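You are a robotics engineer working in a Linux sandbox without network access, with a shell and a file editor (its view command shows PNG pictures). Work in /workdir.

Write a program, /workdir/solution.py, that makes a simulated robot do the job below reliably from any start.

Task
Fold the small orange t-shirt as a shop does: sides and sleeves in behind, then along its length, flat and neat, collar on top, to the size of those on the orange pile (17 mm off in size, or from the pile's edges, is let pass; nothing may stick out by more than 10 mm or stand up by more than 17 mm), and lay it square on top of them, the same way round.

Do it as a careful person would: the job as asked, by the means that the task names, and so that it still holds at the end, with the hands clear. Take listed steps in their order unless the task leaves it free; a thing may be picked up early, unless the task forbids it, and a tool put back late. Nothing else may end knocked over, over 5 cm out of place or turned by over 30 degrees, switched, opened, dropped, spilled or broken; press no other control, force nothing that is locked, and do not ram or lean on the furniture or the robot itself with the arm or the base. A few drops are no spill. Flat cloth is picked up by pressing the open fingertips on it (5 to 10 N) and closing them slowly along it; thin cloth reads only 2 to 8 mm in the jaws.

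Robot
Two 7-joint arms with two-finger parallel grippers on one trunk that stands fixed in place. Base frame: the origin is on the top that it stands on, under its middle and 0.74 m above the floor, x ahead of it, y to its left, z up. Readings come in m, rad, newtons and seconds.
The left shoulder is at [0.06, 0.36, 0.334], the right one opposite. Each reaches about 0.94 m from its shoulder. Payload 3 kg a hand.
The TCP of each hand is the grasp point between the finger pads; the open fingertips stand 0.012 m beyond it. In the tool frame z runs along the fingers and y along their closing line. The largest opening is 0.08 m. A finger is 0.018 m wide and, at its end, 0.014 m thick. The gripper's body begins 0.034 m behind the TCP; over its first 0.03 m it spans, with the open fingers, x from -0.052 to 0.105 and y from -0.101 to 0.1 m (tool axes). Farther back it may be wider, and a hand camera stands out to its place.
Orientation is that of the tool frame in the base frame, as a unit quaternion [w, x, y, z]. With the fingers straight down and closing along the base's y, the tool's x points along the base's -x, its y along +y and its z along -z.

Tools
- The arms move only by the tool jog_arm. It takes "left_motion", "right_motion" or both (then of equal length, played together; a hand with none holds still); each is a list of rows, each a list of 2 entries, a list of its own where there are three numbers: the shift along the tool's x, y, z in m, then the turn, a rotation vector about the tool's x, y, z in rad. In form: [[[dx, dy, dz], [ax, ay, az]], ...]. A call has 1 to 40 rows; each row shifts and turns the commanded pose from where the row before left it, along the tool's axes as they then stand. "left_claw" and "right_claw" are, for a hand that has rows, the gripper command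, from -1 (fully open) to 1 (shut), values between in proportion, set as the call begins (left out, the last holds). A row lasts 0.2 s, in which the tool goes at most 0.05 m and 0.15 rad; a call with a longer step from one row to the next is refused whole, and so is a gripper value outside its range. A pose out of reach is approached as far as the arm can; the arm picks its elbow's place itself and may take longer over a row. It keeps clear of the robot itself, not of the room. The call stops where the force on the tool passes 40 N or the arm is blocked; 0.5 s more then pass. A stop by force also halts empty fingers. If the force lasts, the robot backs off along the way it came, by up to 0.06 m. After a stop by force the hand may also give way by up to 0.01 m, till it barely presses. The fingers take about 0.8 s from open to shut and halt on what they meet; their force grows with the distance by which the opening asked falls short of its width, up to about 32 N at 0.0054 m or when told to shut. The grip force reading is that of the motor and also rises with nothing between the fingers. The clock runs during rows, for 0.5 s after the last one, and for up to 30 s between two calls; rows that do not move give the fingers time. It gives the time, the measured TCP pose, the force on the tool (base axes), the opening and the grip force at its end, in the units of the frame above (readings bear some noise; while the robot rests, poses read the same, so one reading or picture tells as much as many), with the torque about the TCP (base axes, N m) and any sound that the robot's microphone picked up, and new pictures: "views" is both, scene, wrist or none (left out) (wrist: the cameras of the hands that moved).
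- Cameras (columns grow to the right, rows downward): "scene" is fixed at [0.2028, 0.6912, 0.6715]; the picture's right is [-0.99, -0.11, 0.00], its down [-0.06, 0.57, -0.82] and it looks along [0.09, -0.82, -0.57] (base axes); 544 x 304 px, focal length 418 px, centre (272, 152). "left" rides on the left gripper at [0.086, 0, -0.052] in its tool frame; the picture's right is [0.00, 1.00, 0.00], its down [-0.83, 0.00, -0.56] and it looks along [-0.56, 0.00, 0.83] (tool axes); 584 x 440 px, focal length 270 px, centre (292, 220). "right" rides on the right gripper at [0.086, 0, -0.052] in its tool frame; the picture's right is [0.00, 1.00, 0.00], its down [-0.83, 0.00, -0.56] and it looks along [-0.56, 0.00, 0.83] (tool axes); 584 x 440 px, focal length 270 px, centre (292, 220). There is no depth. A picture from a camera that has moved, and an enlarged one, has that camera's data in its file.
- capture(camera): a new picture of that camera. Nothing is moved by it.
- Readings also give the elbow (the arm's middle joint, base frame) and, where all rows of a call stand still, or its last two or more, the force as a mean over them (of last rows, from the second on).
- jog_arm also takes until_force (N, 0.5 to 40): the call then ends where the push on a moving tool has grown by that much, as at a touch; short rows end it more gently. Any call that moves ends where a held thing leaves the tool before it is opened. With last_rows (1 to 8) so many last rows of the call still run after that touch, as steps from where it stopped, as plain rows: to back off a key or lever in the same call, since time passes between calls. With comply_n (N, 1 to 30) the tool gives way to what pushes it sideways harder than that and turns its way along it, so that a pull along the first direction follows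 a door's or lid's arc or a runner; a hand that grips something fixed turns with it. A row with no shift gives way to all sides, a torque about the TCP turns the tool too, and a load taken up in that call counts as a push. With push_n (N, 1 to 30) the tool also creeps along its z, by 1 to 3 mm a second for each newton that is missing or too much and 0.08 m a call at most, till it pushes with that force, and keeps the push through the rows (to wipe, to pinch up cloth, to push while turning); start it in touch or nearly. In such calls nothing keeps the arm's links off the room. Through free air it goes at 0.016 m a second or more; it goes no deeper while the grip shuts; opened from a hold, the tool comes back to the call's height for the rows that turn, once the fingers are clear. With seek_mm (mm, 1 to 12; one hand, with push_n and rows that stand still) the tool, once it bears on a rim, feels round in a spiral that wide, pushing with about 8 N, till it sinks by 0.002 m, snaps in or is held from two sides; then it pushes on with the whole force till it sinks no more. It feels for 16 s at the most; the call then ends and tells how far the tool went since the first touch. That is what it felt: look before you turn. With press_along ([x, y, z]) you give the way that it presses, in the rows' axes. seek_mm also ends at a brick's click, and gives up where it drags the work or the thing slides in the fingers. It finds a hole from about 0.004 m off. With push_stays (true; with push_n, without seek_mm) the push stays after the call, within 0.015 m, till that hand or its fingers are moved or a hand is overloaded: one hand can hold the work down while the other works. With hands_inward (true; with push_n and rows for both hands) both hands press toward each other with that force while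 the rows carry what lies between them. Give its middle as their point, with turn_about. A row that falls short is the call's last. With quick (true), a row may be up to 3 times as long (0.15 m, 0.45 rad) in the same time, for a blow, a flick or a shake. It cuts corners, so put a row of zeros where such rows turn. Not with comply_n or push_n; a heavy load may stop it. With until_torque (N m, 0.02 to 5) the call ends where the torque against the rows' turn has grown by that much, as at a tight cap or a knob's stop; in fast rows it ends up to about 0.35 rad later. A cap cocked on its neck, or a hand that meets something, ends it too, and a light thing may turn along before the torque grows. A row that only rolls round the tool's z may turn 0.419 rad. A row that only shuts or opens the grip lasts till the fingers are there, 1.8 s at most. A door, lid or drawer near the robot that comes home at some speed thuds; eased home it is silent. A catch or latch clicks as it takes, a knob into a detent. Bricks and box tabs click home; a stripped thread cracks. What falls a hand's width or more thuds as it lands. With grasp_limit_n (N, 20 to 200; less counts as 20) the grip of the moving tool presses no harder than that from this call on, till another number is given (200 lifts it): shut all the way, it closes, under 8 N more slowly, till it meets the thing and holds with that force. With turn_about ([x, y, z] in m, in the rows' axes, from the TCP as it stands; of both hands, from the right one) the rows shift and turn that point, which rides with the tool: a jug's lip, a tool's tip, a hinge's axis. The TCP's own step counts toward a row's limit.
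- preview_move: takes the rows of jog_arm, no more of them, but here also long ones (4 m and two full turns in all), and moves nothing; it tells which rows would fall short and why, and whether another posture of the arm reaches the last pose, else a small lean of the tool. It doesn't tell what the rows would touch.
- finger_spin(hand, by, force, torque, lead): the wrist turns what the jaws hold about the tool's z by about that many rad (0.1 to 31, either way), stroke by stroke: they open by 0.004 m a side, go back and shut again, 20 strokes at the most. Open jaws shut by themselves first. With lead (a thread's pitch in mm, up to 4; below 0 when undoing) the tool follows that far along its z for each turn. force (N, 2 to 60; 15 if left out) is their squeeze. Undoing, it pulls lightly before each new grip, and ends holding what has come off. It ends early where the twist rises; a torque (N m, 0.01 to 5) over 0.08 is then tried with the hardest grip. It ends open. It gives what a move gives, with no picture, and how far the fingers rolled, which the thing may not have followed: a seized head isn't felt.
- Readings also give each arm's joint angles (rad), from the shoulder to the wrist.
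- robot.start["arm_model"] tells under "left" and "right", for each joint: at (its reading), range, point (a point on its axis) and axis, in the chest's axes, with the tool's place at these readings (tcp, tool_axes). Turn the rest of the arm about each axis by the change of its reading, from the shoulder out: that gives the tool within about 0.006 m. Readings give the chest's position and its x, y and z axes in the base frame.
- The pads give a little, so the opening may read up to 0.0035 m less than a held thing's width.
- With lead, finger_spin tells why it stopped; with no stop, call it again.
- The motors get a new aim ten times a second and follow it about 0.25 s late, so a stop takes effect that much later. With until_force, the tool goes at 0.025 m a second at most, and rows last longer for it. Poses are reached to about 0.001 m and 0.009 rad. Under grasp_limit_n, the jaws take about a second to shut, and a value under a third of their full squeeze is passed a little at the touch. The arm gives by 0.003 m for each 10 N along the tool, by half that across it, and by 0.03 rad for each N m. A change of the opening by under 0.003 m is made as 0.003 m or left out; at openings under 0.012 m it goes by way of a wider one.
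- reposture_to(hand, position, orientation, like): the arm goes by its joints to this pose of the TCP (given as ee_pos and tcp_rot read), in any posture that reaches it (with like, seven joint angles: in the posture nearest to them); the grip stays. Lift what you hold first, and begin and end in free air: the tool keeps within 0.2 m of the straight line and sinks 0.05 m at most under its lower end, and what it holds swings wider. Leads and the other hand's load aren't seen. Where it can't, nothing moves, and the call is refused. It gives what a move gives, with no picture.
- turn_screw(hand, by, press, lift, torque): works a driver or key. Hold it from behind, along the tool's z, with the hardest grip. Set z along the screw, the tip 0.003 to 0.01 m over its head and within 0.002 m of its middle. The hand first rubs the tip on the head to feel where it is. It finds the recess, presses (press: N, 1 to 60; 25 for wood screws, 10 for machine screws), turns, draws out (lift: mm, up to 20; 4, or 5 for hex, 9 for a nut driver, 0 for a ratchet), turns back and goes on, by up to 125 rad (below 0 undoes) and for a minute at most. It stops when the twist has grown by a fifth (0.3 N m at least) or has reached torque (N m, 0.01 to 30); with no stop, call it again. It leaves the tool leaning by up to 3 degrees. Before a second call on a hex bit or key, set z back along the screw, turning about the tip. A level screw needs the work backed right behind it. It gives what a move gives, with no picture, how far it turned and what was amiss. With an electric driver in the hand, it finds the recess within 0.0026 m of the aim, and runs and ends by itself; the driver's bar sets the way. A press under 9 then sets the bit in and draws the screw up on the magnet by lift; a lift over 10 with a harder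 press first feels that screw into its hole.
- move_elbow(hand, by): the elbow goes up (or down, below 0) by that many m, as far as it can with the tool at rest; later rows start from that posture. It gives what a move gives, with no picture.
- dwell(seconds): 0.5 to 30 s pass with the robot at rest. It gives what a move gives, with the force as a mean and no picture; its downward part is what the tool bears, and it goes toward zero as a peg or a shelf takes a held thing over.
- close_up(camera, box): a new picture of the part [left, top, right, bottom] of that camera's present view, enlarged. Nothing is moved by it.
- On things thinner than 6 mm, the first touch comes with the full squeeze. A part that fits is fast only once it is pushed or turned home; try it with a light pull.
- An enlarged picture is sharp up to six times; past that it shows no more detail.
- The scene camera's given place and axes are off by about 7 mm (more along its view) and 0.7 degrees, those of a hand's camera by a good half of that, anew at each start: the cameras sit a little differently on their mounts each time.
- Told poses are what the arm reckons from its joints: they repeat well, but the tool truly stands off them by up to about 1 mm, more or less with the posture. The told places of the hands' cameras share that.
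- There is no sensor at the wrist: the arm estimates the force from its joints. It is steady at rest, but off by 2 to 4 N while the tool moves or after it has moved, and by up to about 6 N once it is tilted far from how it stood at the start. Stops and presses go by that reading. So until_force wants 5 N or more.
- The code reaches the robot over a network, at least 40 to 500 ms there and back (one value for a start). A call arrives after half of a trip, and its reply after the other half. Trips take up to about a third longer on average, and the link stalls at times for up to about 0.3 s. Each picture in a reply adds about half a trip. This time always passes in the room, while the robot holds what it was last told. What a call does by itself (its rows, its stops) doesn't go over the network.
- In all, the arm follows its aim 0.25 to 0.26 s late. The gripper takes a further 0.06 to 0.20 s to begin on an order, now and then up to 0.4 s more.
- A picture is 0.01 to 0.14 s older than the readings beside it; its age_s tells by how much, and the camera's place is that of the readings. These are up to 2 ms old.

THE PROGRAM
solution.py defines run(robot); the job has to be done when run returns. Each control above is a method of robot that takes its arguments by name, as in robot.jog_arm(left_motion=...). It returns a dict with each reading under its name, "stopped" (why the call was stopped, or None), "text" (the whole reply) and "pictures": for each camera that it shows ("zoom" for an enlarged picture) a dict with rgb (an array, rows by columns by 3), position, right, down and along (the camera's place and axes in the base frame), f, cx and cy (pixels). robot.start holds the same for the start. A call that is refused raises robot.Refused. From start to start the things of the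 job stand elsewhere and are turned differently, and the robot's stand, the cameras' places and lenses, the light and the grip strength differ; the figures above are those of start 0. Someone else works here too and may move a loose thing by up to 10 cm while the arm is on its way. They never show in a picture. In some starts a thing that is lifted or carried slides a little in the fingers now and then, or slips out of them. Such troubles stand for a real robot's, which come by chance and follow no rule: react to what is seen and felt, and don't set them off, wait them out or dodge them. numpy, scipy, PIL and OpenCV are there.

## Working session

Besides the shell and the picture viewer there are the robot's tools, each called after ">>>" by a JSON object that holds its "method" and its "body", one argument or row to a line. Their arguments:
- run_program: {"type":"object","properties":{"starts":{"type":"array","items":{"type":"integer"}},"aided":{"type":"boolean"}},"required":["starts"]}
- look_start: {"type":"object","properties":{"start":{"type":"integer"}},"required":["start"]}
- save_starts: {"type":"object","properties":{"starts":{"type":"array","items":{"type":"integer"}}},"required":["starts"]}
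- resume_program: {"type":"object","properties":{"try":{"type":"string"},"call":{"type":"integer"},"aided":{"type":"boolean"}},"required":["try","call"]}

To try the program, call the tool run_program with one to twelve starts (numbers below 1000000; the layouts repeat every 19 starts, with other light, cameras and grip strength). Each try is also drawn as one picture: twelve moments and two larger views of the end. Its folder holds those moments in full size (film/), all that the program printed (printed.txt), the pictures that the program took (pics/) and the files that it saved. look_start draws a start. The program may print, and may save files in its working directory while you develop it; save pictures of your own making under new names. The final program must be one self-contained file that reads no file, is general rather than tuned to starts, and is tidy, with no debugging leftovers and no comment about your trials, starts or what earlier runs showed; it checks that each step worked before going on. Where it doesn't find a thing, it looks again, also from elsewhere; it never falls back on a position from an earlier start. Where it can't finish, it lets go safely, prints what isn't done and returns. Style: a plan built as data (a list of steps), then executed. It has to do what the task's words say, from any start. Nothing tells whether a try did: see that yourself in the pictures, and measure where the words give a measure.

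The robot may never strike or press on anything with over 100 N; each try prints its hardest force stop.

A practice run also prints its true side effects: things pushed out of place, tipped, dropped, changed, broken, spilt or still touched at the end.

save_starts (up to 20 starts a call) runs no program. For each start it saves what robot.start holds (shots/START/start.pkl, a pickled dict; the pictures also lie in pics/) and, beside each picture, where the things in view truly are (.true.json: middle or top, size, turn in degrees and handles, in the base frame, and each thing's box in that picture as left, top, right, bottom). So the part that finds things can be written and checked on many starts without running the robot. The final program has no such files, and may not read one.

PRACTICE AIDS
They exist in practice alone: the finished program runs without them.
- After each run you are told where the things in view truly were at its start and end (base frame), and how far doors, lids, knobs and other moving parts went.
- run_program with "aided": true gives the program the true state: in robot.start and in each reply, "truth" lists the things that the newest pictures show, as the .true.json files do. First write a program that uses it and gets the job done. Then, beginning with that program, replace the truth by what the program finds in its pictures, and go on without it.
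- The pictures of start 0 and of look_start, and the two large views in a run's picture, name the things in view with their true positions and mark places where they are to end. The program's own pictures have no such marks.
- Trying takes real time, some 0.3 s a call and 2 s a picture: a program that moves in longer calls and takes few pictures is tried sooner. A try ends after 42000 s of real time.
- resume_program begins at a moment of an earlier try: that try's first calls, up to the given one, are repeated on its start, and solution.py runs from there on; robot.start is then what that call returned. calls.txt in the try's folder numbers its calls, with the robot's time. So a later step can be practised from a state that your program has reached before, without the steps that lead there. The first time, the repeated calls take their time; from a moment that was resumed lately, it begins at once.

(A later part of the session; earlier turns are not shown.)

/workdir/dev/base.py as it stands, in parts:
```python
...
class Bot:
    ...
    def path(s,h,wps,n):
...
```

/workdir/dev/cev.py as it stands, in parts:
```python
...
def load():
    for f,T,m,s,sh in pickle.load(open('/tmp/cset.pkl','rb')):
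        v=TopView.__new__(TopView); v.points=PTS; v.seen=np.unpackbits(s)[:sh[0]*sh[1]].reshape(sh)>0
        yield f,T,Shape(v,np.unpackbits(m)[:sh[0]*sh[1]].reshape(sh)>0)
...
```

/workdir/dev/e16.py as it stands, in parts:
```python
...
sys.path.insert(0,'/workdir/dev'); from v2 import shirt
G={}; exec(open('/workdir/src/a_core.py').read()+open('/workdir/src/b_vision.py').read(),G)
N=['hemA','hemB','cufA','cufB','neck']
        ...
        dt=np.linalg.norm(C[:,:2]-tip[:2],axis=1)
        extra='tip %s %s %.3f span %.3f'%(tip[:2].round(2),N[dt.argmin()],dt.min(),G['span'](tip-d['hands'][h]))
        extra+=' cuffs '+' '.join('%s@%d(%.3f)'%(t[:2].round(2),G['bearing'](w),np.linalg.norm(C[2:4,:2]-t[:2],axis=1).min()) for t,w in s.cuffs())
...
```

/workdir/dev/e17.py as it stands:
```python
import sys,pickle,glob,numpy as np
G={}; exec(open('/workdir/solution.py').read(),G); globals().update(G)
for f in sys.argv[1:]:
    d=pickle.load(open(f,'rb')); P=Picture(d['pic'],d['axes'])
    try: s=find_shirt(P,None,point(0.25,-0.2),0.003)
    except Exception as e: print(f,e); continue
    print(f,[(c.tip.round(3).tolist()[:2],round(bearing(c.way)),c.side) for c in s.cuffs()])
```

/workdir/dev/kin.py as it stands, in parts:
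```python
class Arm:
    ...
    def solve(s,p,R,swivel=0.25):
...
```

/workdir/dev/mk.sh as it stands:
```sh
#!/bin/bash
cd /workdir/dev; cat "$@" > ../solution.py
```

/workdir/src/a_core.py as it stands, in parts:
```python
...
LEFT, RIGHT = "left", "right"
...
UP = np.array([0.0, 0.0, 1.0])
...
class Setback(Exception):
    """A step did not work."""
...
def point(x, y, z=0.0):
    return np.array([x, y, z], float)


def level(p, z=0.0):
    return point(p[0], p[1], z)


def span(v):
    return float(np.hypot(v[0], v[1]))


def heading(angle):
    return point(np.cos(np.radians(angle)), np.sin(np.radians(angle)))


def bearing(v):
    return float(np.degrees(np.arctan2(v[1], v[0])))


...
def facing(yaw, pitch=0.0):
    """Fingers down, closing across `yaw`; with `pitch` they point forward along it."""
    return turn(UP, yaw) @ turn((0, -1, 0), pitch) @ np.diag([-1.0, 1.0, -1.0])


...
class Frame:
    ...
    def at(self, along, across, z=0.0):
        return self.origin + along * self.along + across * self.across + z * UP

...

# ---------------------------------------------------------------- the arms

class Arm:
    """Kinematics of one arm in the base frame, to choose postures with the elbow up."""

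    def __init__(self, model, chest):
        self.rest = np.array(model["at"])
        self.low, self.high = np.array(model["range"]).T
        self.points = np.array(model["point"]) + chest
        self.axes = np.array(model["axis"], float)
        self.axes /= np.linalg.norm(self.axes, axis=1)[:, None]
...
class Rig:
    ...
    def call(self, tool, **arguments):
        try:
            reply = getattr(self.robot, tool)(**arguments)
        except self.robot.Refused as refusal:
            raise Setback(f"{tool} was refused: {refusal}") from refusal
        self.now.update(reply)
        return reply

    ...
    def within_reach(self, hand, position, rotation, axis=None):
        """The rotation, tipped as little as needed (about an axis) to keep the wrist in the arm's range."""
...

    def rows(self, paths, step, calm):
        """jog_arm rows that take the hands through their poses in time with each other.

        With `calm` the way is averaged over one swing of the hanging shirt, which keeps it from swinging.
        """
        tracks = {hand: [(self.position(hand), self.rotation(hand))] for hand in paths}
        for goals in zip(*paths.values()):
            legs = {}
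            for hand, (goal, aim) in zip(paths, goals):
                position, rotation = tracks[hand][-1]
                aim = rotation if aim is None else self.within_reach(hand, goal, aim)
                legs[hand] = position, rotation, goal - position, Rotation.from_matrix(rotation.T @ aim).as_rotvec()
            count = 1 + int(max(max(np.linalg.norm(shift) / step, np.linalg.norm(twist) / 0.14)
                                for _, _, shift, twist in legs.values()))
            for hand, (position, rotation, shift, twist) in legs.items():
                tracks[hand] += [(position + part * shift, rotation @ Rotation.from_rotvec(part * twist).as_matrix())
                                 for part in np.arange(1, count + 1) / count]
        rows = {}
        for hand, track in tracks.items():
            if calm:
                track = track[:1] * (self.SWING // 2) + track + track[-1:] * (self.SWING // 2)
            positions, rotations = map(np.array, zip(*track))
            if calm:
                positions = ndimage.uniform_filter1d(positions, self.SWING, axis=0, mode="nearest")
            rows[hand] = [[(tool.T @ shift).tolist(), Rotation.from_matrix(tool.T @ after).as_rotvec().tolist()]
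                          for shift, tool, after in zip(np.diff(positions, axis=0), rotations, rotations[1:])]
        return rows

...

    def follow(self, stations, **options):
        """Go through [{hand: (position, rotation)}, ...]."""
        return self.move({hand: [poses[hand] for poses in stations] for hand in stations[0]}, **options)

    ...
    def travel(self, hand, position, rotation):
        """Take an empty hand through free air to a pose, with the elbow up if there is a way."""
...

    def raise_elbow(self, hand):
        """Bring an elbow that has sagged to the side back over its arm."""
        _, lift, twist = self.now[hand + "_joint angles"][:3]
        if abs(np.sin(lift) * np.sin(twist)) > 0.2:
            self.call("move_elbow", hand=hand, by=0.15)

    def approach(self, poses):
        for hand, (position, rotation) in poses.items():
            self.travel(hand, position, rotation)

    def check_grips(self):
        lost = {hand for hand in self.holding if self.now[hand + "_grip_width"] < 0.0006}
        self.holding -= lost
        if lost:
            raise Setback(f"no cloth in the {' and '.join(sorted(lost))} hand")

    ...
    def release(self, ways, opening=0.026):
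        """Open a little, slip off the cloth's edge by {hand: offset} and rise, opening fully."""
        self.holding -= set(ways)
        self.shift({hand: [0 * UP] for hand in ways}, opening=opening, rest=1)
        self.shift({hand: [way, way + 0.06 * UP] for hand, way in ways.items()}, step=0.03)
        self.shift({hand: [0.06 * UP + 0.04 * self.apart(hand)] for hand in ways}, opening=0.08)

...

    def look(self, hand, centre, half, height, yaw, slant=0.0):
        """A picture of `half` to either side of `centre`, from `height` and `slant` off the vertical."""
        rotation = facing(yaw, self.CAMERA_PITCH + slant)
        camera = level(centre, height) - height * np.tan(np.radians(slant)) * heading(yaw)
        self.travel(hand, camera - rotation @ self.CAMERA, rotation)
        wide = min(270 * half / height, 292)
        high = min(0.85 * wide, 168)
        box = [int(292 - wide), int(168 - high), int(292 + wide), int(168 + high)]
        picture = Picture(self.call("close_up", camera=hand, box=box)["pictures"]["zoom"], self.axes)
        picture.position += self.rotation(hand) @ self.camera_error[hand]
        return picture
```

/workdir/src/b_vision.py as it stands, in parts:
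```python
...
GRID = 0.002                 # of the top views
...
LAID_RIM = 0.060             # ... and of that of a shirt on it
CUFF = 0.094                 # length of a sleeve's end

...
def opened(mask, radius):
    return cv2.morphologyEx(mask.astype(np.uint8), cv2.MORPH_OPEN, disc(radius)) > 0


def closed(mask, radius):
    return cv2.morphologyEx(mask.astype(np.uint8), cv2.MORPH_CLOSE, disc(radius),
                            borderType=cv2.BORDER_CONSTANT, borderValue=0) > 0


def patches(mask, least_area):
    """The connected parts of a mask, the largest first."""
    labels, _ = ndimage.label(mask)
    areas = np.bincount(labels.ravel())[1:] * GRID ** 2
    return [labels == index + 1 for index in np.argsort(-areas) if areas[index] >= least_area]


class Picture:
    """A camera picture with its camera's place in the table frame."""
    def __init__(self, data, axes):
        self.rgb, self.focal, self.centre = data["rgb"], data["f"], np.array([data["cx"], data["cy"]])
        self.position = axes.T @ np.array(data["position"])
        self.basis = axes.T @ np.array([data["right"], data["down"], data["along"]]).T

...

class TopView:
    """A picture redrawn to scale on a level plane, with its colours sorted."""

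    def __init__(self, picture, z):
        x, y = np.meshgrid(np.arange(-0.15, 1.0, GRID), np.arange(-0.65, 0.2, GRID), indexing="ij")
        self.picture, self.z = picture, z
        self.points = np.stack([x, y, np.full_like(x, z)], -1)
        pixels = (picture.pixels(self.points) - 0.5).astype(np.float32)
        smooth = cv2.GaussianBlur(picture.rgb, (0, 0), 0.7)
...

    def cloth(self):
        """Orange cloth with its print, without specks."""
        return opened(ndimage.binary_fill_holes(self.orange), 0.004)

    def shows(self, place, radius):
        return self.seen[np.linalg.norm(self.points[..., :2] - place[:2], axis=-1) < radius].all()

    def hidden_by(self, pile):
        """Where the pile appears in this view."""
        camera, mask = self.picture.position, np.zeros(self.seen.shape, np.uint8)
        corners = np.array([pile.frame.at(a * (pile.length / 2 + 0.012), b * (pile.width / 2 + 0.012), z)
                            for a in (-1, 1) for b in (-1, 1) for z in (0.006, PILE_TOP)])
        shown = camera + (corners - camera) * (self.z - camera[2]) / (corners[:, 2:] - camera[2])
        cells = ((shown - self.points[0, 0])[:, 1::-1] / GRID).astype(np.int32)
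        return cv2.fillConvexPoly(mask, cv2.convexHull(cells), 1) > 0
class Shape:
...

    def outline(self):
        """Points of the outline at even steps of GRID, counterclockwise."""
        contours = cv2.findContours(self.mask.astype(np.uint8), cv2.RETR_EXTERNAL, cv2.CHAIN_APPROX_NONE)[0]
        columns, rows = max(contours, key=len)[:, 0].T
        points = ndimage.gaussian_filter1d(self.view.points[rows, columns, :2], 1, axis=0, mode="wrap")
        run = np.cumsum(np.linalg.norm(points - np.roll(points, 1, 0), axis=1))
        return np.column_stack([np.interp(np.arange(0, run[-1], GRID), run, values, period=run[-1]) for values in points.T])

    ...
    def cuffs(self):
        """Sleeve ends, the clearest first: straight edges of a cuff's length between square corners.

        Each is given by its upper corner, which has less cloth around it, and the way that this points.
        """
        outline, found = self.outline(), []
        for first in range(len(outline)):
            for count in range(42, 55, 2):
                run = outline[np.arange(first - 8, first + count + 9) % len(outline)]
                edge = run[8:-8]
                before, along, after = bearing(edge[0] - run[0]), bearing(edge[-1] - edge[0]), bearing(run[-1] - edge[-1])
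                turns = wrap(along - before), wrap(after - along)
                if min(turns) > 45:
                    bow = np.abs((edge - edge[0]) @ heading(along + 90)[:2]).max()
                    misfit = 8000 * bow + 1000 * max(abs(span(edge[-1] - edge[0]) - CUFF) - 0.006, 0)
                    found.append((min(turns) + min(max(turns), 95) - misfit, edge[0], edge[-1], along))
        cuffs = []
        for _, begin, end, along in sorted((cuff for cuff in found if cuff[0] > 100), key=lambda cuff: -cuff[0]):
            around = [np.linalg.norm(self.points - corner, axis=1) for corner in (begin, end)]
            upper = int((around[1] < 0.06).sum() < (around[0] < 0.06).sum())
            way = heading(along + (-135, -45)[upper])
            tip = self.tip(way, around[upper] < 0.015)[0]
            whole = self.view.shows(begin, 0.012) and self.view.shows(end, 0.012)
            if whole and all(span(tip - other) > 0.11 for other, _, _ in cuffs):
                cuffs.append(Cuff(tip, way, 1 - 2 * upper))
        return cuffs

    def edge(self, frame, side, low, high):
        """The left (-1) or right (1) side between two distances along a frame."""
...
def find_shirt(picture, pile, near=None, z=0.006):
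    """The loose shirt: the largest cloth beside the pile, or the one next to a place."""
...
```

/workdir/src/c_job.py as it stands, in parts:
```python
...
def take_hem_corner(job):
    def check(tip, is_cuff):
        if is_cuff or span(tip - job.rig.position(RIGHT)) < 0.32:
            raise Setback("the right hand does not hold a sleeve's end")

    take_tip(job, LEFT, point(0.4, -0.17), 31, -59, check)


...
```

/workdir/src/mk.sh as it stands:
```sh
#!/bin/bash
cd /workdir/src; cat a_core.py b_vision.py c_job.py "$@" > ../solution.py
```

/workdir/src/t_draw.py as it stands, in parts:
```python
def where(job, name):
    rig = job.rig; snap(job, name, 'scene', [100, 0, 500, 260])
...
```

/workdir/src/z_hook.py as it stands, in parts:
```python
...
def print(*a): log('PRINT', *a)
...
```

View /tmp/v.png

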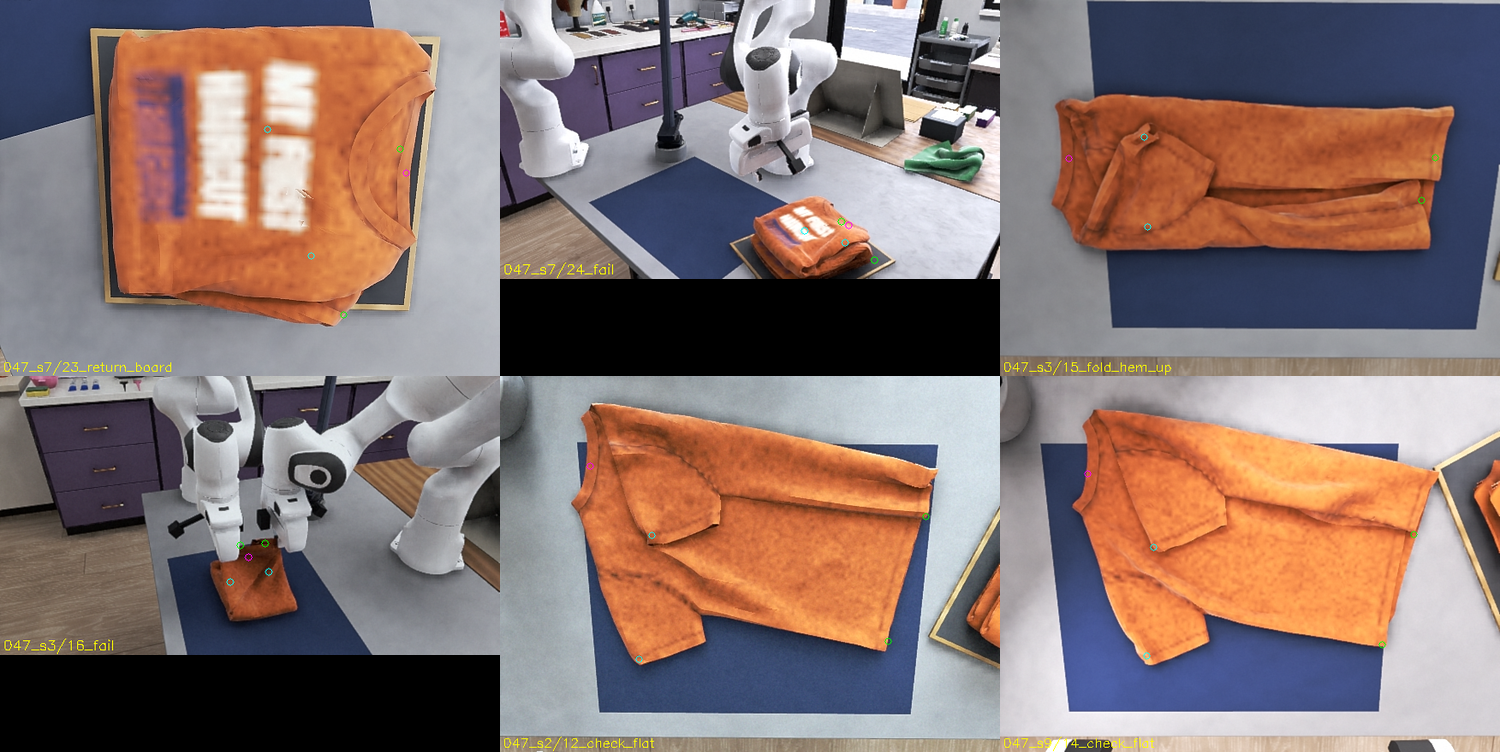

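```bash
cd /workdir; python3 - <<'E'
def sub(f,a,b,n=1):
    s=open(f).read(); assert s.count(a)>=1,(f,a); open(f,'w').write(s.replace(a,b) if n==0 else s.replace(a,b,n))
def between(f,a,b,new):
    s=open(f).read(); i=s.index(a); j=s.index(b,i); open(f,'w').write(s[:i]+new+s[j:])
A,B,C='src/a_core.py','src/b_vision.py','src/c_job.py'
between(A,"    def rows(self, paths, step, calm):","    def follow(self",'''    def tracks(self, paths, step, calm):
        """The hands' poses row by row, in time with each other, from where they are through their paths.

        With `calm` the way is averaged over one swing of the hanging shirt, which keeps it from swinging.
        """
        tracks = {hand: [(self.position(hand), self.rotation(hand))] for hand in paths}
        for goals in zip(*paths.values()):
            legs = {}
            for hand, (goal, aim) in zip(paths, goals):
                position, rotation = tracks[hand][-1]
                aim = rotation if aim is None else self.within_reach(hand, goal, aim)
                legs[hand] = position, rotation, goal - position, Rotation.from_matrix(rotation.T @ aim).as_rotvec()
            count = 1 + int(max(max(np.linalg.norm(shift) / step, np.linalg.norm(twist) / 0.14)
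                                for _, _, shift, twist in legs.values()))
            for hand, (position, rotation, shift, twist) in legs.items():
                tracks[hand] += [(position + part * shift, rotation @ Rotation.from_rotvec(part * twist).as_matrix())
                                 for part in np.arange(1, count + 1) / count]
        if calm:
            for hand, track in tracks.items():
                positions, rotations = zip(*track[:1] * (self.SWING // 2), *track, *track[-1:] * (self.SWING // 2))
                tracks[hand] = list(zip(ndimage.uniform_filter1d(positions, self.SWING, axis=0, mode="nearest"), rotations))
        return tracks

    def move(self, paths, step=0.045, opening=None, rest=0, calm=False, stalls=2, **touch):
        """Go through {hand: [(position, rotation or None), ...]}; True if ended by a touch.

        Where an arm stalls on the way, the elbows are raised and the rest of the way is tried again.
        """
        tracks = {hand: track + track[-1:] * rest for hand, track in self.tracks(paths, step, calm).items()}
        claws = {} if opening is None else {hand + "_claw": max(1 - opening / 0.04, -1) for hand in paths}
        for first in range(0, len(next(iter(tracks.values()))) - 1, 40):
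            parts = {hand: track[first:first + 41] for hand, track in tracks.items()}
            motions = {hand + "_motion": jog_rows(part) for hand, part in parts.items()}
            stopped = self.call("jog_arm", **motions, **claws, **touch)["stopped"]
            self.check_grips()
            if stopped and touch:
                return True
            if stopped:
                raise Setback(f"the arm was stopped: {stopped}")
            distances = np.max([[np.linalg.norm(position - self.position(hand)) for position, _ in part]
                                for hand, part in parts.items()], axis=0)
            if distances[-1] > 0.025 and not touch:
                if not (stalls and [hand for hand in paths if self.raise_elbow(hand)]):
                    raise Setback("a hand did not get to its place")
                onward = first + distances.argmin() + 1
                return self.move({hand: track[onward:] for hand, track in tracks.items()}, 0.049, stalls=stalls - 1)
        return False

''')
sub(A,'''# ---------------------------------------------------------------- the arms

''','''# ---------------------------------------------------------------- the arms

def jog_rows(track):
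    """The steps between poses, each in the axes of the tool as it then stands."""
    return [[(tool.T @ (goal - position)).round(6).tolist(),
             Rotation.from_matrix(tool.T @ aim).as_rotvec().round(6).tolist()]
            for (position, tool), (goal, aim) in zip(track, track[1:])]


''')
between(A,"    def raise_elbow(self","    def approach(",'''    def raise_elbow(self, hand):
        """Bring an elbow back over its arm; True if it had sagged to the side."""
        _, lift, twist = self.now[hand + "_joint angles"][:3]
        sagged = abs(np.sin(lift) * np.sin(twist)) > 0.2
        if sagged:
            self.call("move_elbow", hand=hand, by=0.15)
        return sagged

''')
between(A,"        self.shift({hand: [0.06 * UP + 0.04","    def look(",'''        self.shift({hand: [0.06 * UP + self.clearance(hand)] for hand in ways}, opening=0.08)

    def clearance(self, hand):
        """The step that takes a hand clear of the other one."""
        away = 2 * self.position(hand) - self.position(LEFT) - self.position(RIGHT)
        return max(0.11 - span(away) / 2, 0) * heading(bearing(away))

''')
between(A,"    def look(self","\0" if False else "        wide = min(",'''    def look(self, hand, centre, half, height, yaw, slant=0.0):
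        """A picture of `half` to either side of `centre`, from `height` and `slant` off the vertical."""
        camera = level(centre, height) - height * np.tan(np.radians(slant)) * heading(yaw)
''')
s=open(A).read(); i=s.index("        wide = min(")
open(A,'w').write(s[:i]+'''        wide = min(270 * half / height, 292)
        high = min(0.85 * wide, 168)
        box = [292 - wide, 168 - high, 292 + wide, 168 + high]
        return self.picture(hand, camera, facing(yaw, self.CAMERA_PITCH + slant), box)

    def picture(self, hand, camera, rotation, box):
        """Bring a hand's camera to a place and take a part of its view."""
        self.travel(hand, camera - rotation @ self.CAMERA, rotation)
        reply = self.call("close_up", camera=hand, box=[int(side) for side in box])
        picture = Picture(reply["pictures"]["zoom"], self.axes)
        picture.position += self.rotation(hand) @ self.camera_error[hand]
        return picture
''')
# vision
between(B,"class TopView:","    def cloth(self):",'''class View:
    """A picture redrawn on a grid of points in space, with its colours sorted."""

    def __init__(self, picture, points):
        self.picture, self.points = picture, points
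        pixels = (picture.pixels(points) - 0.5).astype(np.float32)
        self.rgb = cv2.remap(picture.rgb, pixels[..., 0], pixels[..., 1], cv2.INTER_LINEAR)
        self.seen = np.all((pixels >= 0) & (pixels <= np.array(picture.rgb.shape[1::-1]) - 1), -1)
        red, green, blue = np.moveaxis(self.rgb.astype(np.float32) + 3, -1, 0)
        self.blueness = (blue - red) / (blue + red)
        least_red = np.where(red > 250, 0.1, 0.19)   # overexposed orange turns yellow
        self.orange = self.seen & ((red - green) / (red + green) > least_red) & (self.blueness < -0.34)
        self.lightness = green + blue

''')
sub(B,'''        return opened(ndimage.binary_fill_holes(self.orange), 0.004)

''','''        return opened(ndimage.binary_fill_holes(self.orange), 0.004)


class TopView(View):
    """The table from above, to scale at a given height."""

    def __init__(self, picture, z):
        x, y = np.meshgrid(np.arange(-0.15, 1.0, GRID), np.arange(-0.65, 0.2, GRID), indexing="ij")
        super().__init__(picture, np.stack([x, y, np.full_like(x, z)], -1))
        self.z = z

''')
sub(B,'''        self.rgb, self.focal, self.centre = data["rgb"], data["f"], np.array([data["cx"], data["cy"]])
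''','''        self.rgb = cv2.GaussianBlur(data["rgb"], (0, 0), 0.7)
        self.focal, self.centre = data["f"], np.array([data["cx"], data["cy"]])
''')
between(B,"                if min(turns) > 45:","        cuffs = []",'''                if min(turns) > 40:
                    bow = np.abs((edge - edge[0]) @ heading(along + 90)[:2]).max()
                    square = np.minimum(turns, 75).sum() - 2 * max(max(turns) - 95, 0)
                    misfit = 8000 * bow + 2000 * max(abs(span(edge[-1] - edge[0]) - CUFF) - 0.005, 0)
                    found.append((square - misfit, edge[0], edge[-1], along))
''')
sub(B,"range(42, 55, 2)","range(40, 55, 2)")
sub(B,"CUFF = 0.094                 # length of a sleeve's end","CUFF = 0.089                 # length of a sleeve's end")
sub(B,'''    def outline(self):''','''    def angle_at(self, corner):
        """The angle that the cloth fills around a corner."""
        return 360 * (np.linalg.norm(self.points - corner[:2], axis=1) < 0.05).sum() * GRID ** 2 / (np.pi * 0.05 ** 2)

    def outline(self):''')
open(B,'a').write('''

def find_lowest(pictures, hand):
    """The lowest point of the shirt that hangs from a place, by two level views of it."""
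    sideways, z = np.meshgrid(np.arange(-0.16, 0.16, GRID), np.arange(0.03, 0.42, GRID), indexing="ij")
    normals, heights = [], []
    for picture in pictures:
        side = heading(bearing(hand - picture.position) + 90)
        view = View(picture, level(hand) + sideways[..., None] * side + z[..., None] * UP)
        parts = patches(opened(closed(view.orange, 0.004), 0.004), 0.002)
        if not parts:
            raise Setback("the shirt is not seen to hang from the hand")
        points = view.points[parts[0]]
        lowest = points[points[:, 2] < points[:, 2].min() + 0.006].mean(0)
        normals.append(heading(bearing(lowest - picture.position) + 90)[:2])
        heights.append(lowest[2])
    offsets = [normal @ picture.position[:2] for normal, picture in zip(normals, pictures)]
    return level(np.linalg.solve(normals, offsets), np.mean(heights))


def find_relief(pictures, frame):
    """Along, across, height and view of the pile's surroundings, by where two pictures of them agree."""
    along, across = np.meshgrid(*[np.arange(-0.17, 0.17, GRID)] * 2, indexing="ij")
    ground = frame.at(along[..., None], across[..., None])
    levels, misfits = np.arange(0.0, 0.12, 0.001), []
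    for z in levels:
        first, second = (np.log(View(picture, ground + z * UP).lightness) for picture in pictures)
        difference = first - second
        misfits.append(cv2.GaussianBlur(np.abs(difference - cv2.GaussianBlur(difference, (0, 0), 4)), (0, 0), 2.5))
    height = ndimage.median_filter(levels[np.argmin(misfits, axis=0)], 5)
    return along, across, height, View(pictures[0], ground + height[..., None] * UP)
''')
E
src/mk.sh; cat > /tmp/q.py <<'E'
import sys,pickle,glob,numpy as np
G={}; exec(open('/workdir/solution.py').read(),G); globals().update(G)
sys.path.insert(0,'dev'); from v2 import shirt as truth
for f in sorted(glob.glob('runs/04[567]*/*take_hem_corner.pkl')+glob.glob('runs/046*/*draw_40*.pkl')):
    d=pickle.load(open(f,'rb')); T=truth(d)
    if not len(T): continue
    T=T@d['axes']; P=Picture(d['pic'],d['axes'])
    try: s=find_shirt(P,None,point(0.4,-0.17),0.006)
    except Exception: continue
    tip,way=s.tip(heading(31)); sp=span(tip-d['hands']['right'])
    if sp<0.29: continue
    D=np.linalg.norm(T[:,:2]-tip[:2],axis=1); k=D.argmin(); h=np.linalg.norm(T-d['hands']['right'],axis=1)
    r=np.linalg.norm(s.points-tip[:2],axis=1)
    print(f[5:-4].ljust(40),'held',['hem','hem','cuf','cuf','neck'][h.argmin()],'%.3f'%h.min(),'tip',['hem','hem','cuf','cuf','neck'][k],'%.3f'%D[k],'span %.3f'%sp,'angle %.0f'%s.angle_at(tip),'a12 %.0f'%(360*(r<0.12).sum()*GRID**2/np.pi/0.0144),'cuff',any(span(tip-c.tip)<0.03 for c in s.cuffs()))
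E
python3 /tmp/q.py; python3 dev/e17.py runs/046_*/04_pick_up.pkl runs/047_*/08_pick_up.pkl runs/045_*/04_pick_up.pkl
```

```text
045_start1/07_take_hem_corner            held cuf 0.018 tip hem 0.072 span 0.363 angle 147 a12 130 cuff False
045_start13/07_take_hem_corner           held cuf 0.018 tip hem 0.102 span 0.397 angle 98 a12 80 cuff False
045_start13/14_take_hem_corner           held hem 0.016 tip cuf 0.060 span 0.359 angle 182 a12 134 cuff False
045_start13/18_take_hem_corner           held neck 0.065 tip hem 0.083 span 0.292 angle 119 a12 100 cuff False
045_start13/21_take_hem_corner           held hem 0.094 tip neck 0.045 span 0.351 angle 107 a12 92 cuff False
045_start13/28_take_hem_corner           held hem 0.087 tip cuf 0.053 span 0.326 angle 147 a12 100 cuff False
045_start18/10_take_hem_corner           held cuf 0.147 tip cuf 0.526 span 0.689 angle 44 a12 37 cuff False
045_start4/07_take_hem_corner            held cuf 0.017 tip hem 0.107 span 0.395 angle 98 a12 76 cuff False
045_start4/14_take_hem_corner            held cuf 0.010 tip hem 0.024 span 0.358 angle 128 a12 113 cuff False
045_start7/10_take_hem_corner            held cuf 0.022 tip hem 0.007 span 0.362 angle 93 a12 97 cuff False
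045_start7/16_take_hem_corner            held cuf 0.022 tip cuf 0.015 span 0.295 angle 127 a12 122 cuff False
045_start7/22_take_hem_corner            held cuf 0.018 tip hem 0.059 span 0.393 angle 109 a12 92 cuff False
045_start7/29_take_hem_corner            held neck 0.088 tip hem 0.082 span 0.310 angle 120 a12 78 cuff False
045_start7/35_take_hem_corner            held neck 0.042 tip hem 0.093 span 0.304 angle 111 a12 88 cuff False
045_start9/07_take_hem_corner            held cuf 0.021 tip hem 0.027 span 0.376 angle 153 a12 91 cuff False
045_start9/11_take_hem_corner            held cuf 0.023 tip cuf 0.038 span 0.369 angle 91 a12 90 cuff False
045_start9/16_take_hem_corner            held cuf 0.013 tip hem 0.002 span 0.401 angle 102 a12 86 cuff False
046_start13/12_draw_40_fast              held cuf 0.019 tip hem 0.002 span 0.374 angle 113 a12 95 cuff False
046_start13/14_draw_40_slow              held cuf 0.019 tip hem 0.008 span 0.363 angle 103 a12 94 cuff False
046_start17/12_draw_40_fast              held cuf 0.023 tip hem 0.041 span 0.366 angle 175 a12 123 cuff False
046_start17/14_draw_40_slow              held cuf 0.023 tip hem 0.007 span 0.368 angle 113 a12 98 cuff False
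046_start3/12_draw_40_fast               held cuf 0.019 tip hem 0.004 span 0.377 angle 109 a12 99 cuff False
046_start3/14_draw_40_slow               held cuf 0.019 tip hem 0.006 span 0.358 angle 107 a12 96 cuff False
046_start9/12_draw_40_slow               held cuf 0.258 tip cuf 0.036 span 0.329 angle 161 a12 135 cuff False
046_start9/14_draw_40_fast               held cuf 0.260 tip cuf 0.037 span 0.331 angle 162 a12 135 cuff False
047_start0/11_take_hem_corner            held cuf 0.020 tip hem 0.011 span 0.350 angle 122 a12 101 cuff False
047_start0/35_take_hem_corner            held hem 0.016 tip cuf 0.013 span 0.312 angle 143 a12 83 cuff False
047_start12/11_take_hem_corner           held cuf 0.018 tip hem 0.012 span 0.351 angle 124 a12 101 cuff False
047_start12/32_take_hem_corner           held cuf 0.024 tip hem 0.004 span 0.304 angle 125 a12 86 cuff False
047_start12/35_take_hem_corner           held hem 0.008 tip neck 0.035 span 0.304 angle 172 a12 134 cuff False
047_start12/38_take_hem_corner           held hem 0.180 tip hem 0.586 span 0.683 angle 16 a12 41 cuff False
047_start12/39_take_hem_corner           held hem 0.180 tip hem 0.685 span 0.764 angle 136 a12 119 cuff False
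047_start13/11_take_hem_corner           held cuf 0.016 tip hem 0.044 span 0.356 angle 170 a12 126 cuff False
047_start13/16_take_hem_corner           held hem 0.012 tip cuf 0.106 span 0.330 angle 125 a12 96 cuff False
047_start13/23_take_hem_corner           held hem 0.010 tip cuf 0.010 span 0.326 angle 115 a12 91 cuff True
047_start13/26_take_hem_corner           held cuf 0.015 tip hem 0.014 span 0.343 angle 112 a12 92 cuff False
047_start13/31_take_hem_corner           held hem 0.029 tip neck 0.118 span 0.310 angle 155 a12 118 cuff False
047_start13/37_take_hem_corner           held hem 0.085 tip cuf 0.003 span 0.293 angle 77 a12 56 cuff False
047_start13/40_take_hem_corner           held cuf 0.014 tip cuf 0.016 span 0.339 angle 103 a12 76 cuff False
047_start18/26_take_hem_corner           held cuf 0.013 tip cuf 0.034 span 0.293 angle 120 a12 128 cuff False
047_start18/29_take_hem_corner           held hem 0.009 tip cuf 0.006 span 0.318 angle 129 a12 92 cuff True
047_start2/09_take_hem_corner            held cuf 0.018 tip hem 0.007 span 0.372 angle 109 a12 92 cuff False
047_start3/11_take_hem_corner            held cuf 0.017 tip hem 0.005 span 0.373 angle 109 a12 93 cuff False
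047_start7/11_take_hem_corner            held cuf 0.016 tip hem 0.014 span 0.348 angle 106 a12 93 cuff False
047_start9/11_take_hem_corner            held cuf 0.018 tip hem 0.018 span 0.385 angle 117 a12 93 cuff False
runs/046_start13/04_pick_up.pkl [([0.167, -0.237], -177, 1)]
runs/046_start17/04_pick_up.pkl [([0.094, -0.258], -156, 1)]
runs/046_start18/04_pick_up.pkl [([-0.002, -0.219], -173, 1)]
runs/046_start3/04_pick_up.pkl [([0.254, -0.343], -140, 1)]
runs/046_start7/04_pick_up.pkl [([0.22, -0.183], -151, 1)]
runs/046_start9/04_pick_up.pkl [([0.14, -0.192], 175, 1)]
runs/047_start0/08_pick_up.pkl [([0.098, -0.177], -176, 1)]
runs/047_start12/08_pick_up.pkl [([0.115, -0.196], -164, 1)]
runs/047_start13/08_pick_up.pkl [([0.167, -0.237], -177, 1)]
runs/047_start18/08_pick_up.pkl [([0.11, -0.185], -175, 1)]
runs/047_start2/08_pick_up.pkl [([0.222, -0.243], -146, 1)]
runs/047_start3/08_pick_up.pkl [([0.254, -0.343], -141, 1)]
runs/047_start7/08_pick_up.pkl [([0.22, -0.182], -151, 1)]
runs/047_start9/08_pick_up.pkl [([0.14, -0.192], 175, 1)]
runs/045_start1/04_pick_up.pkl [([0.093, -0.201], -170, 1)]
runs/045_start13/04_pick_up.pkl [([0.167, -0.237], -178, 1)]
runs/045_start18/04_pick_up.pkl [([-0.002, -0.219], -173, 1)]
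runs/045_start4/04_pick_up.pkl [([0.161, -0.201], -177, 1)]
runs/045_start7/04_pick_up.pkl [([0.22, -0.182], -152, 1)]
runs/045_start9/04_pick_up.pkl [([0.141, -0.192], 175, 1)]
```

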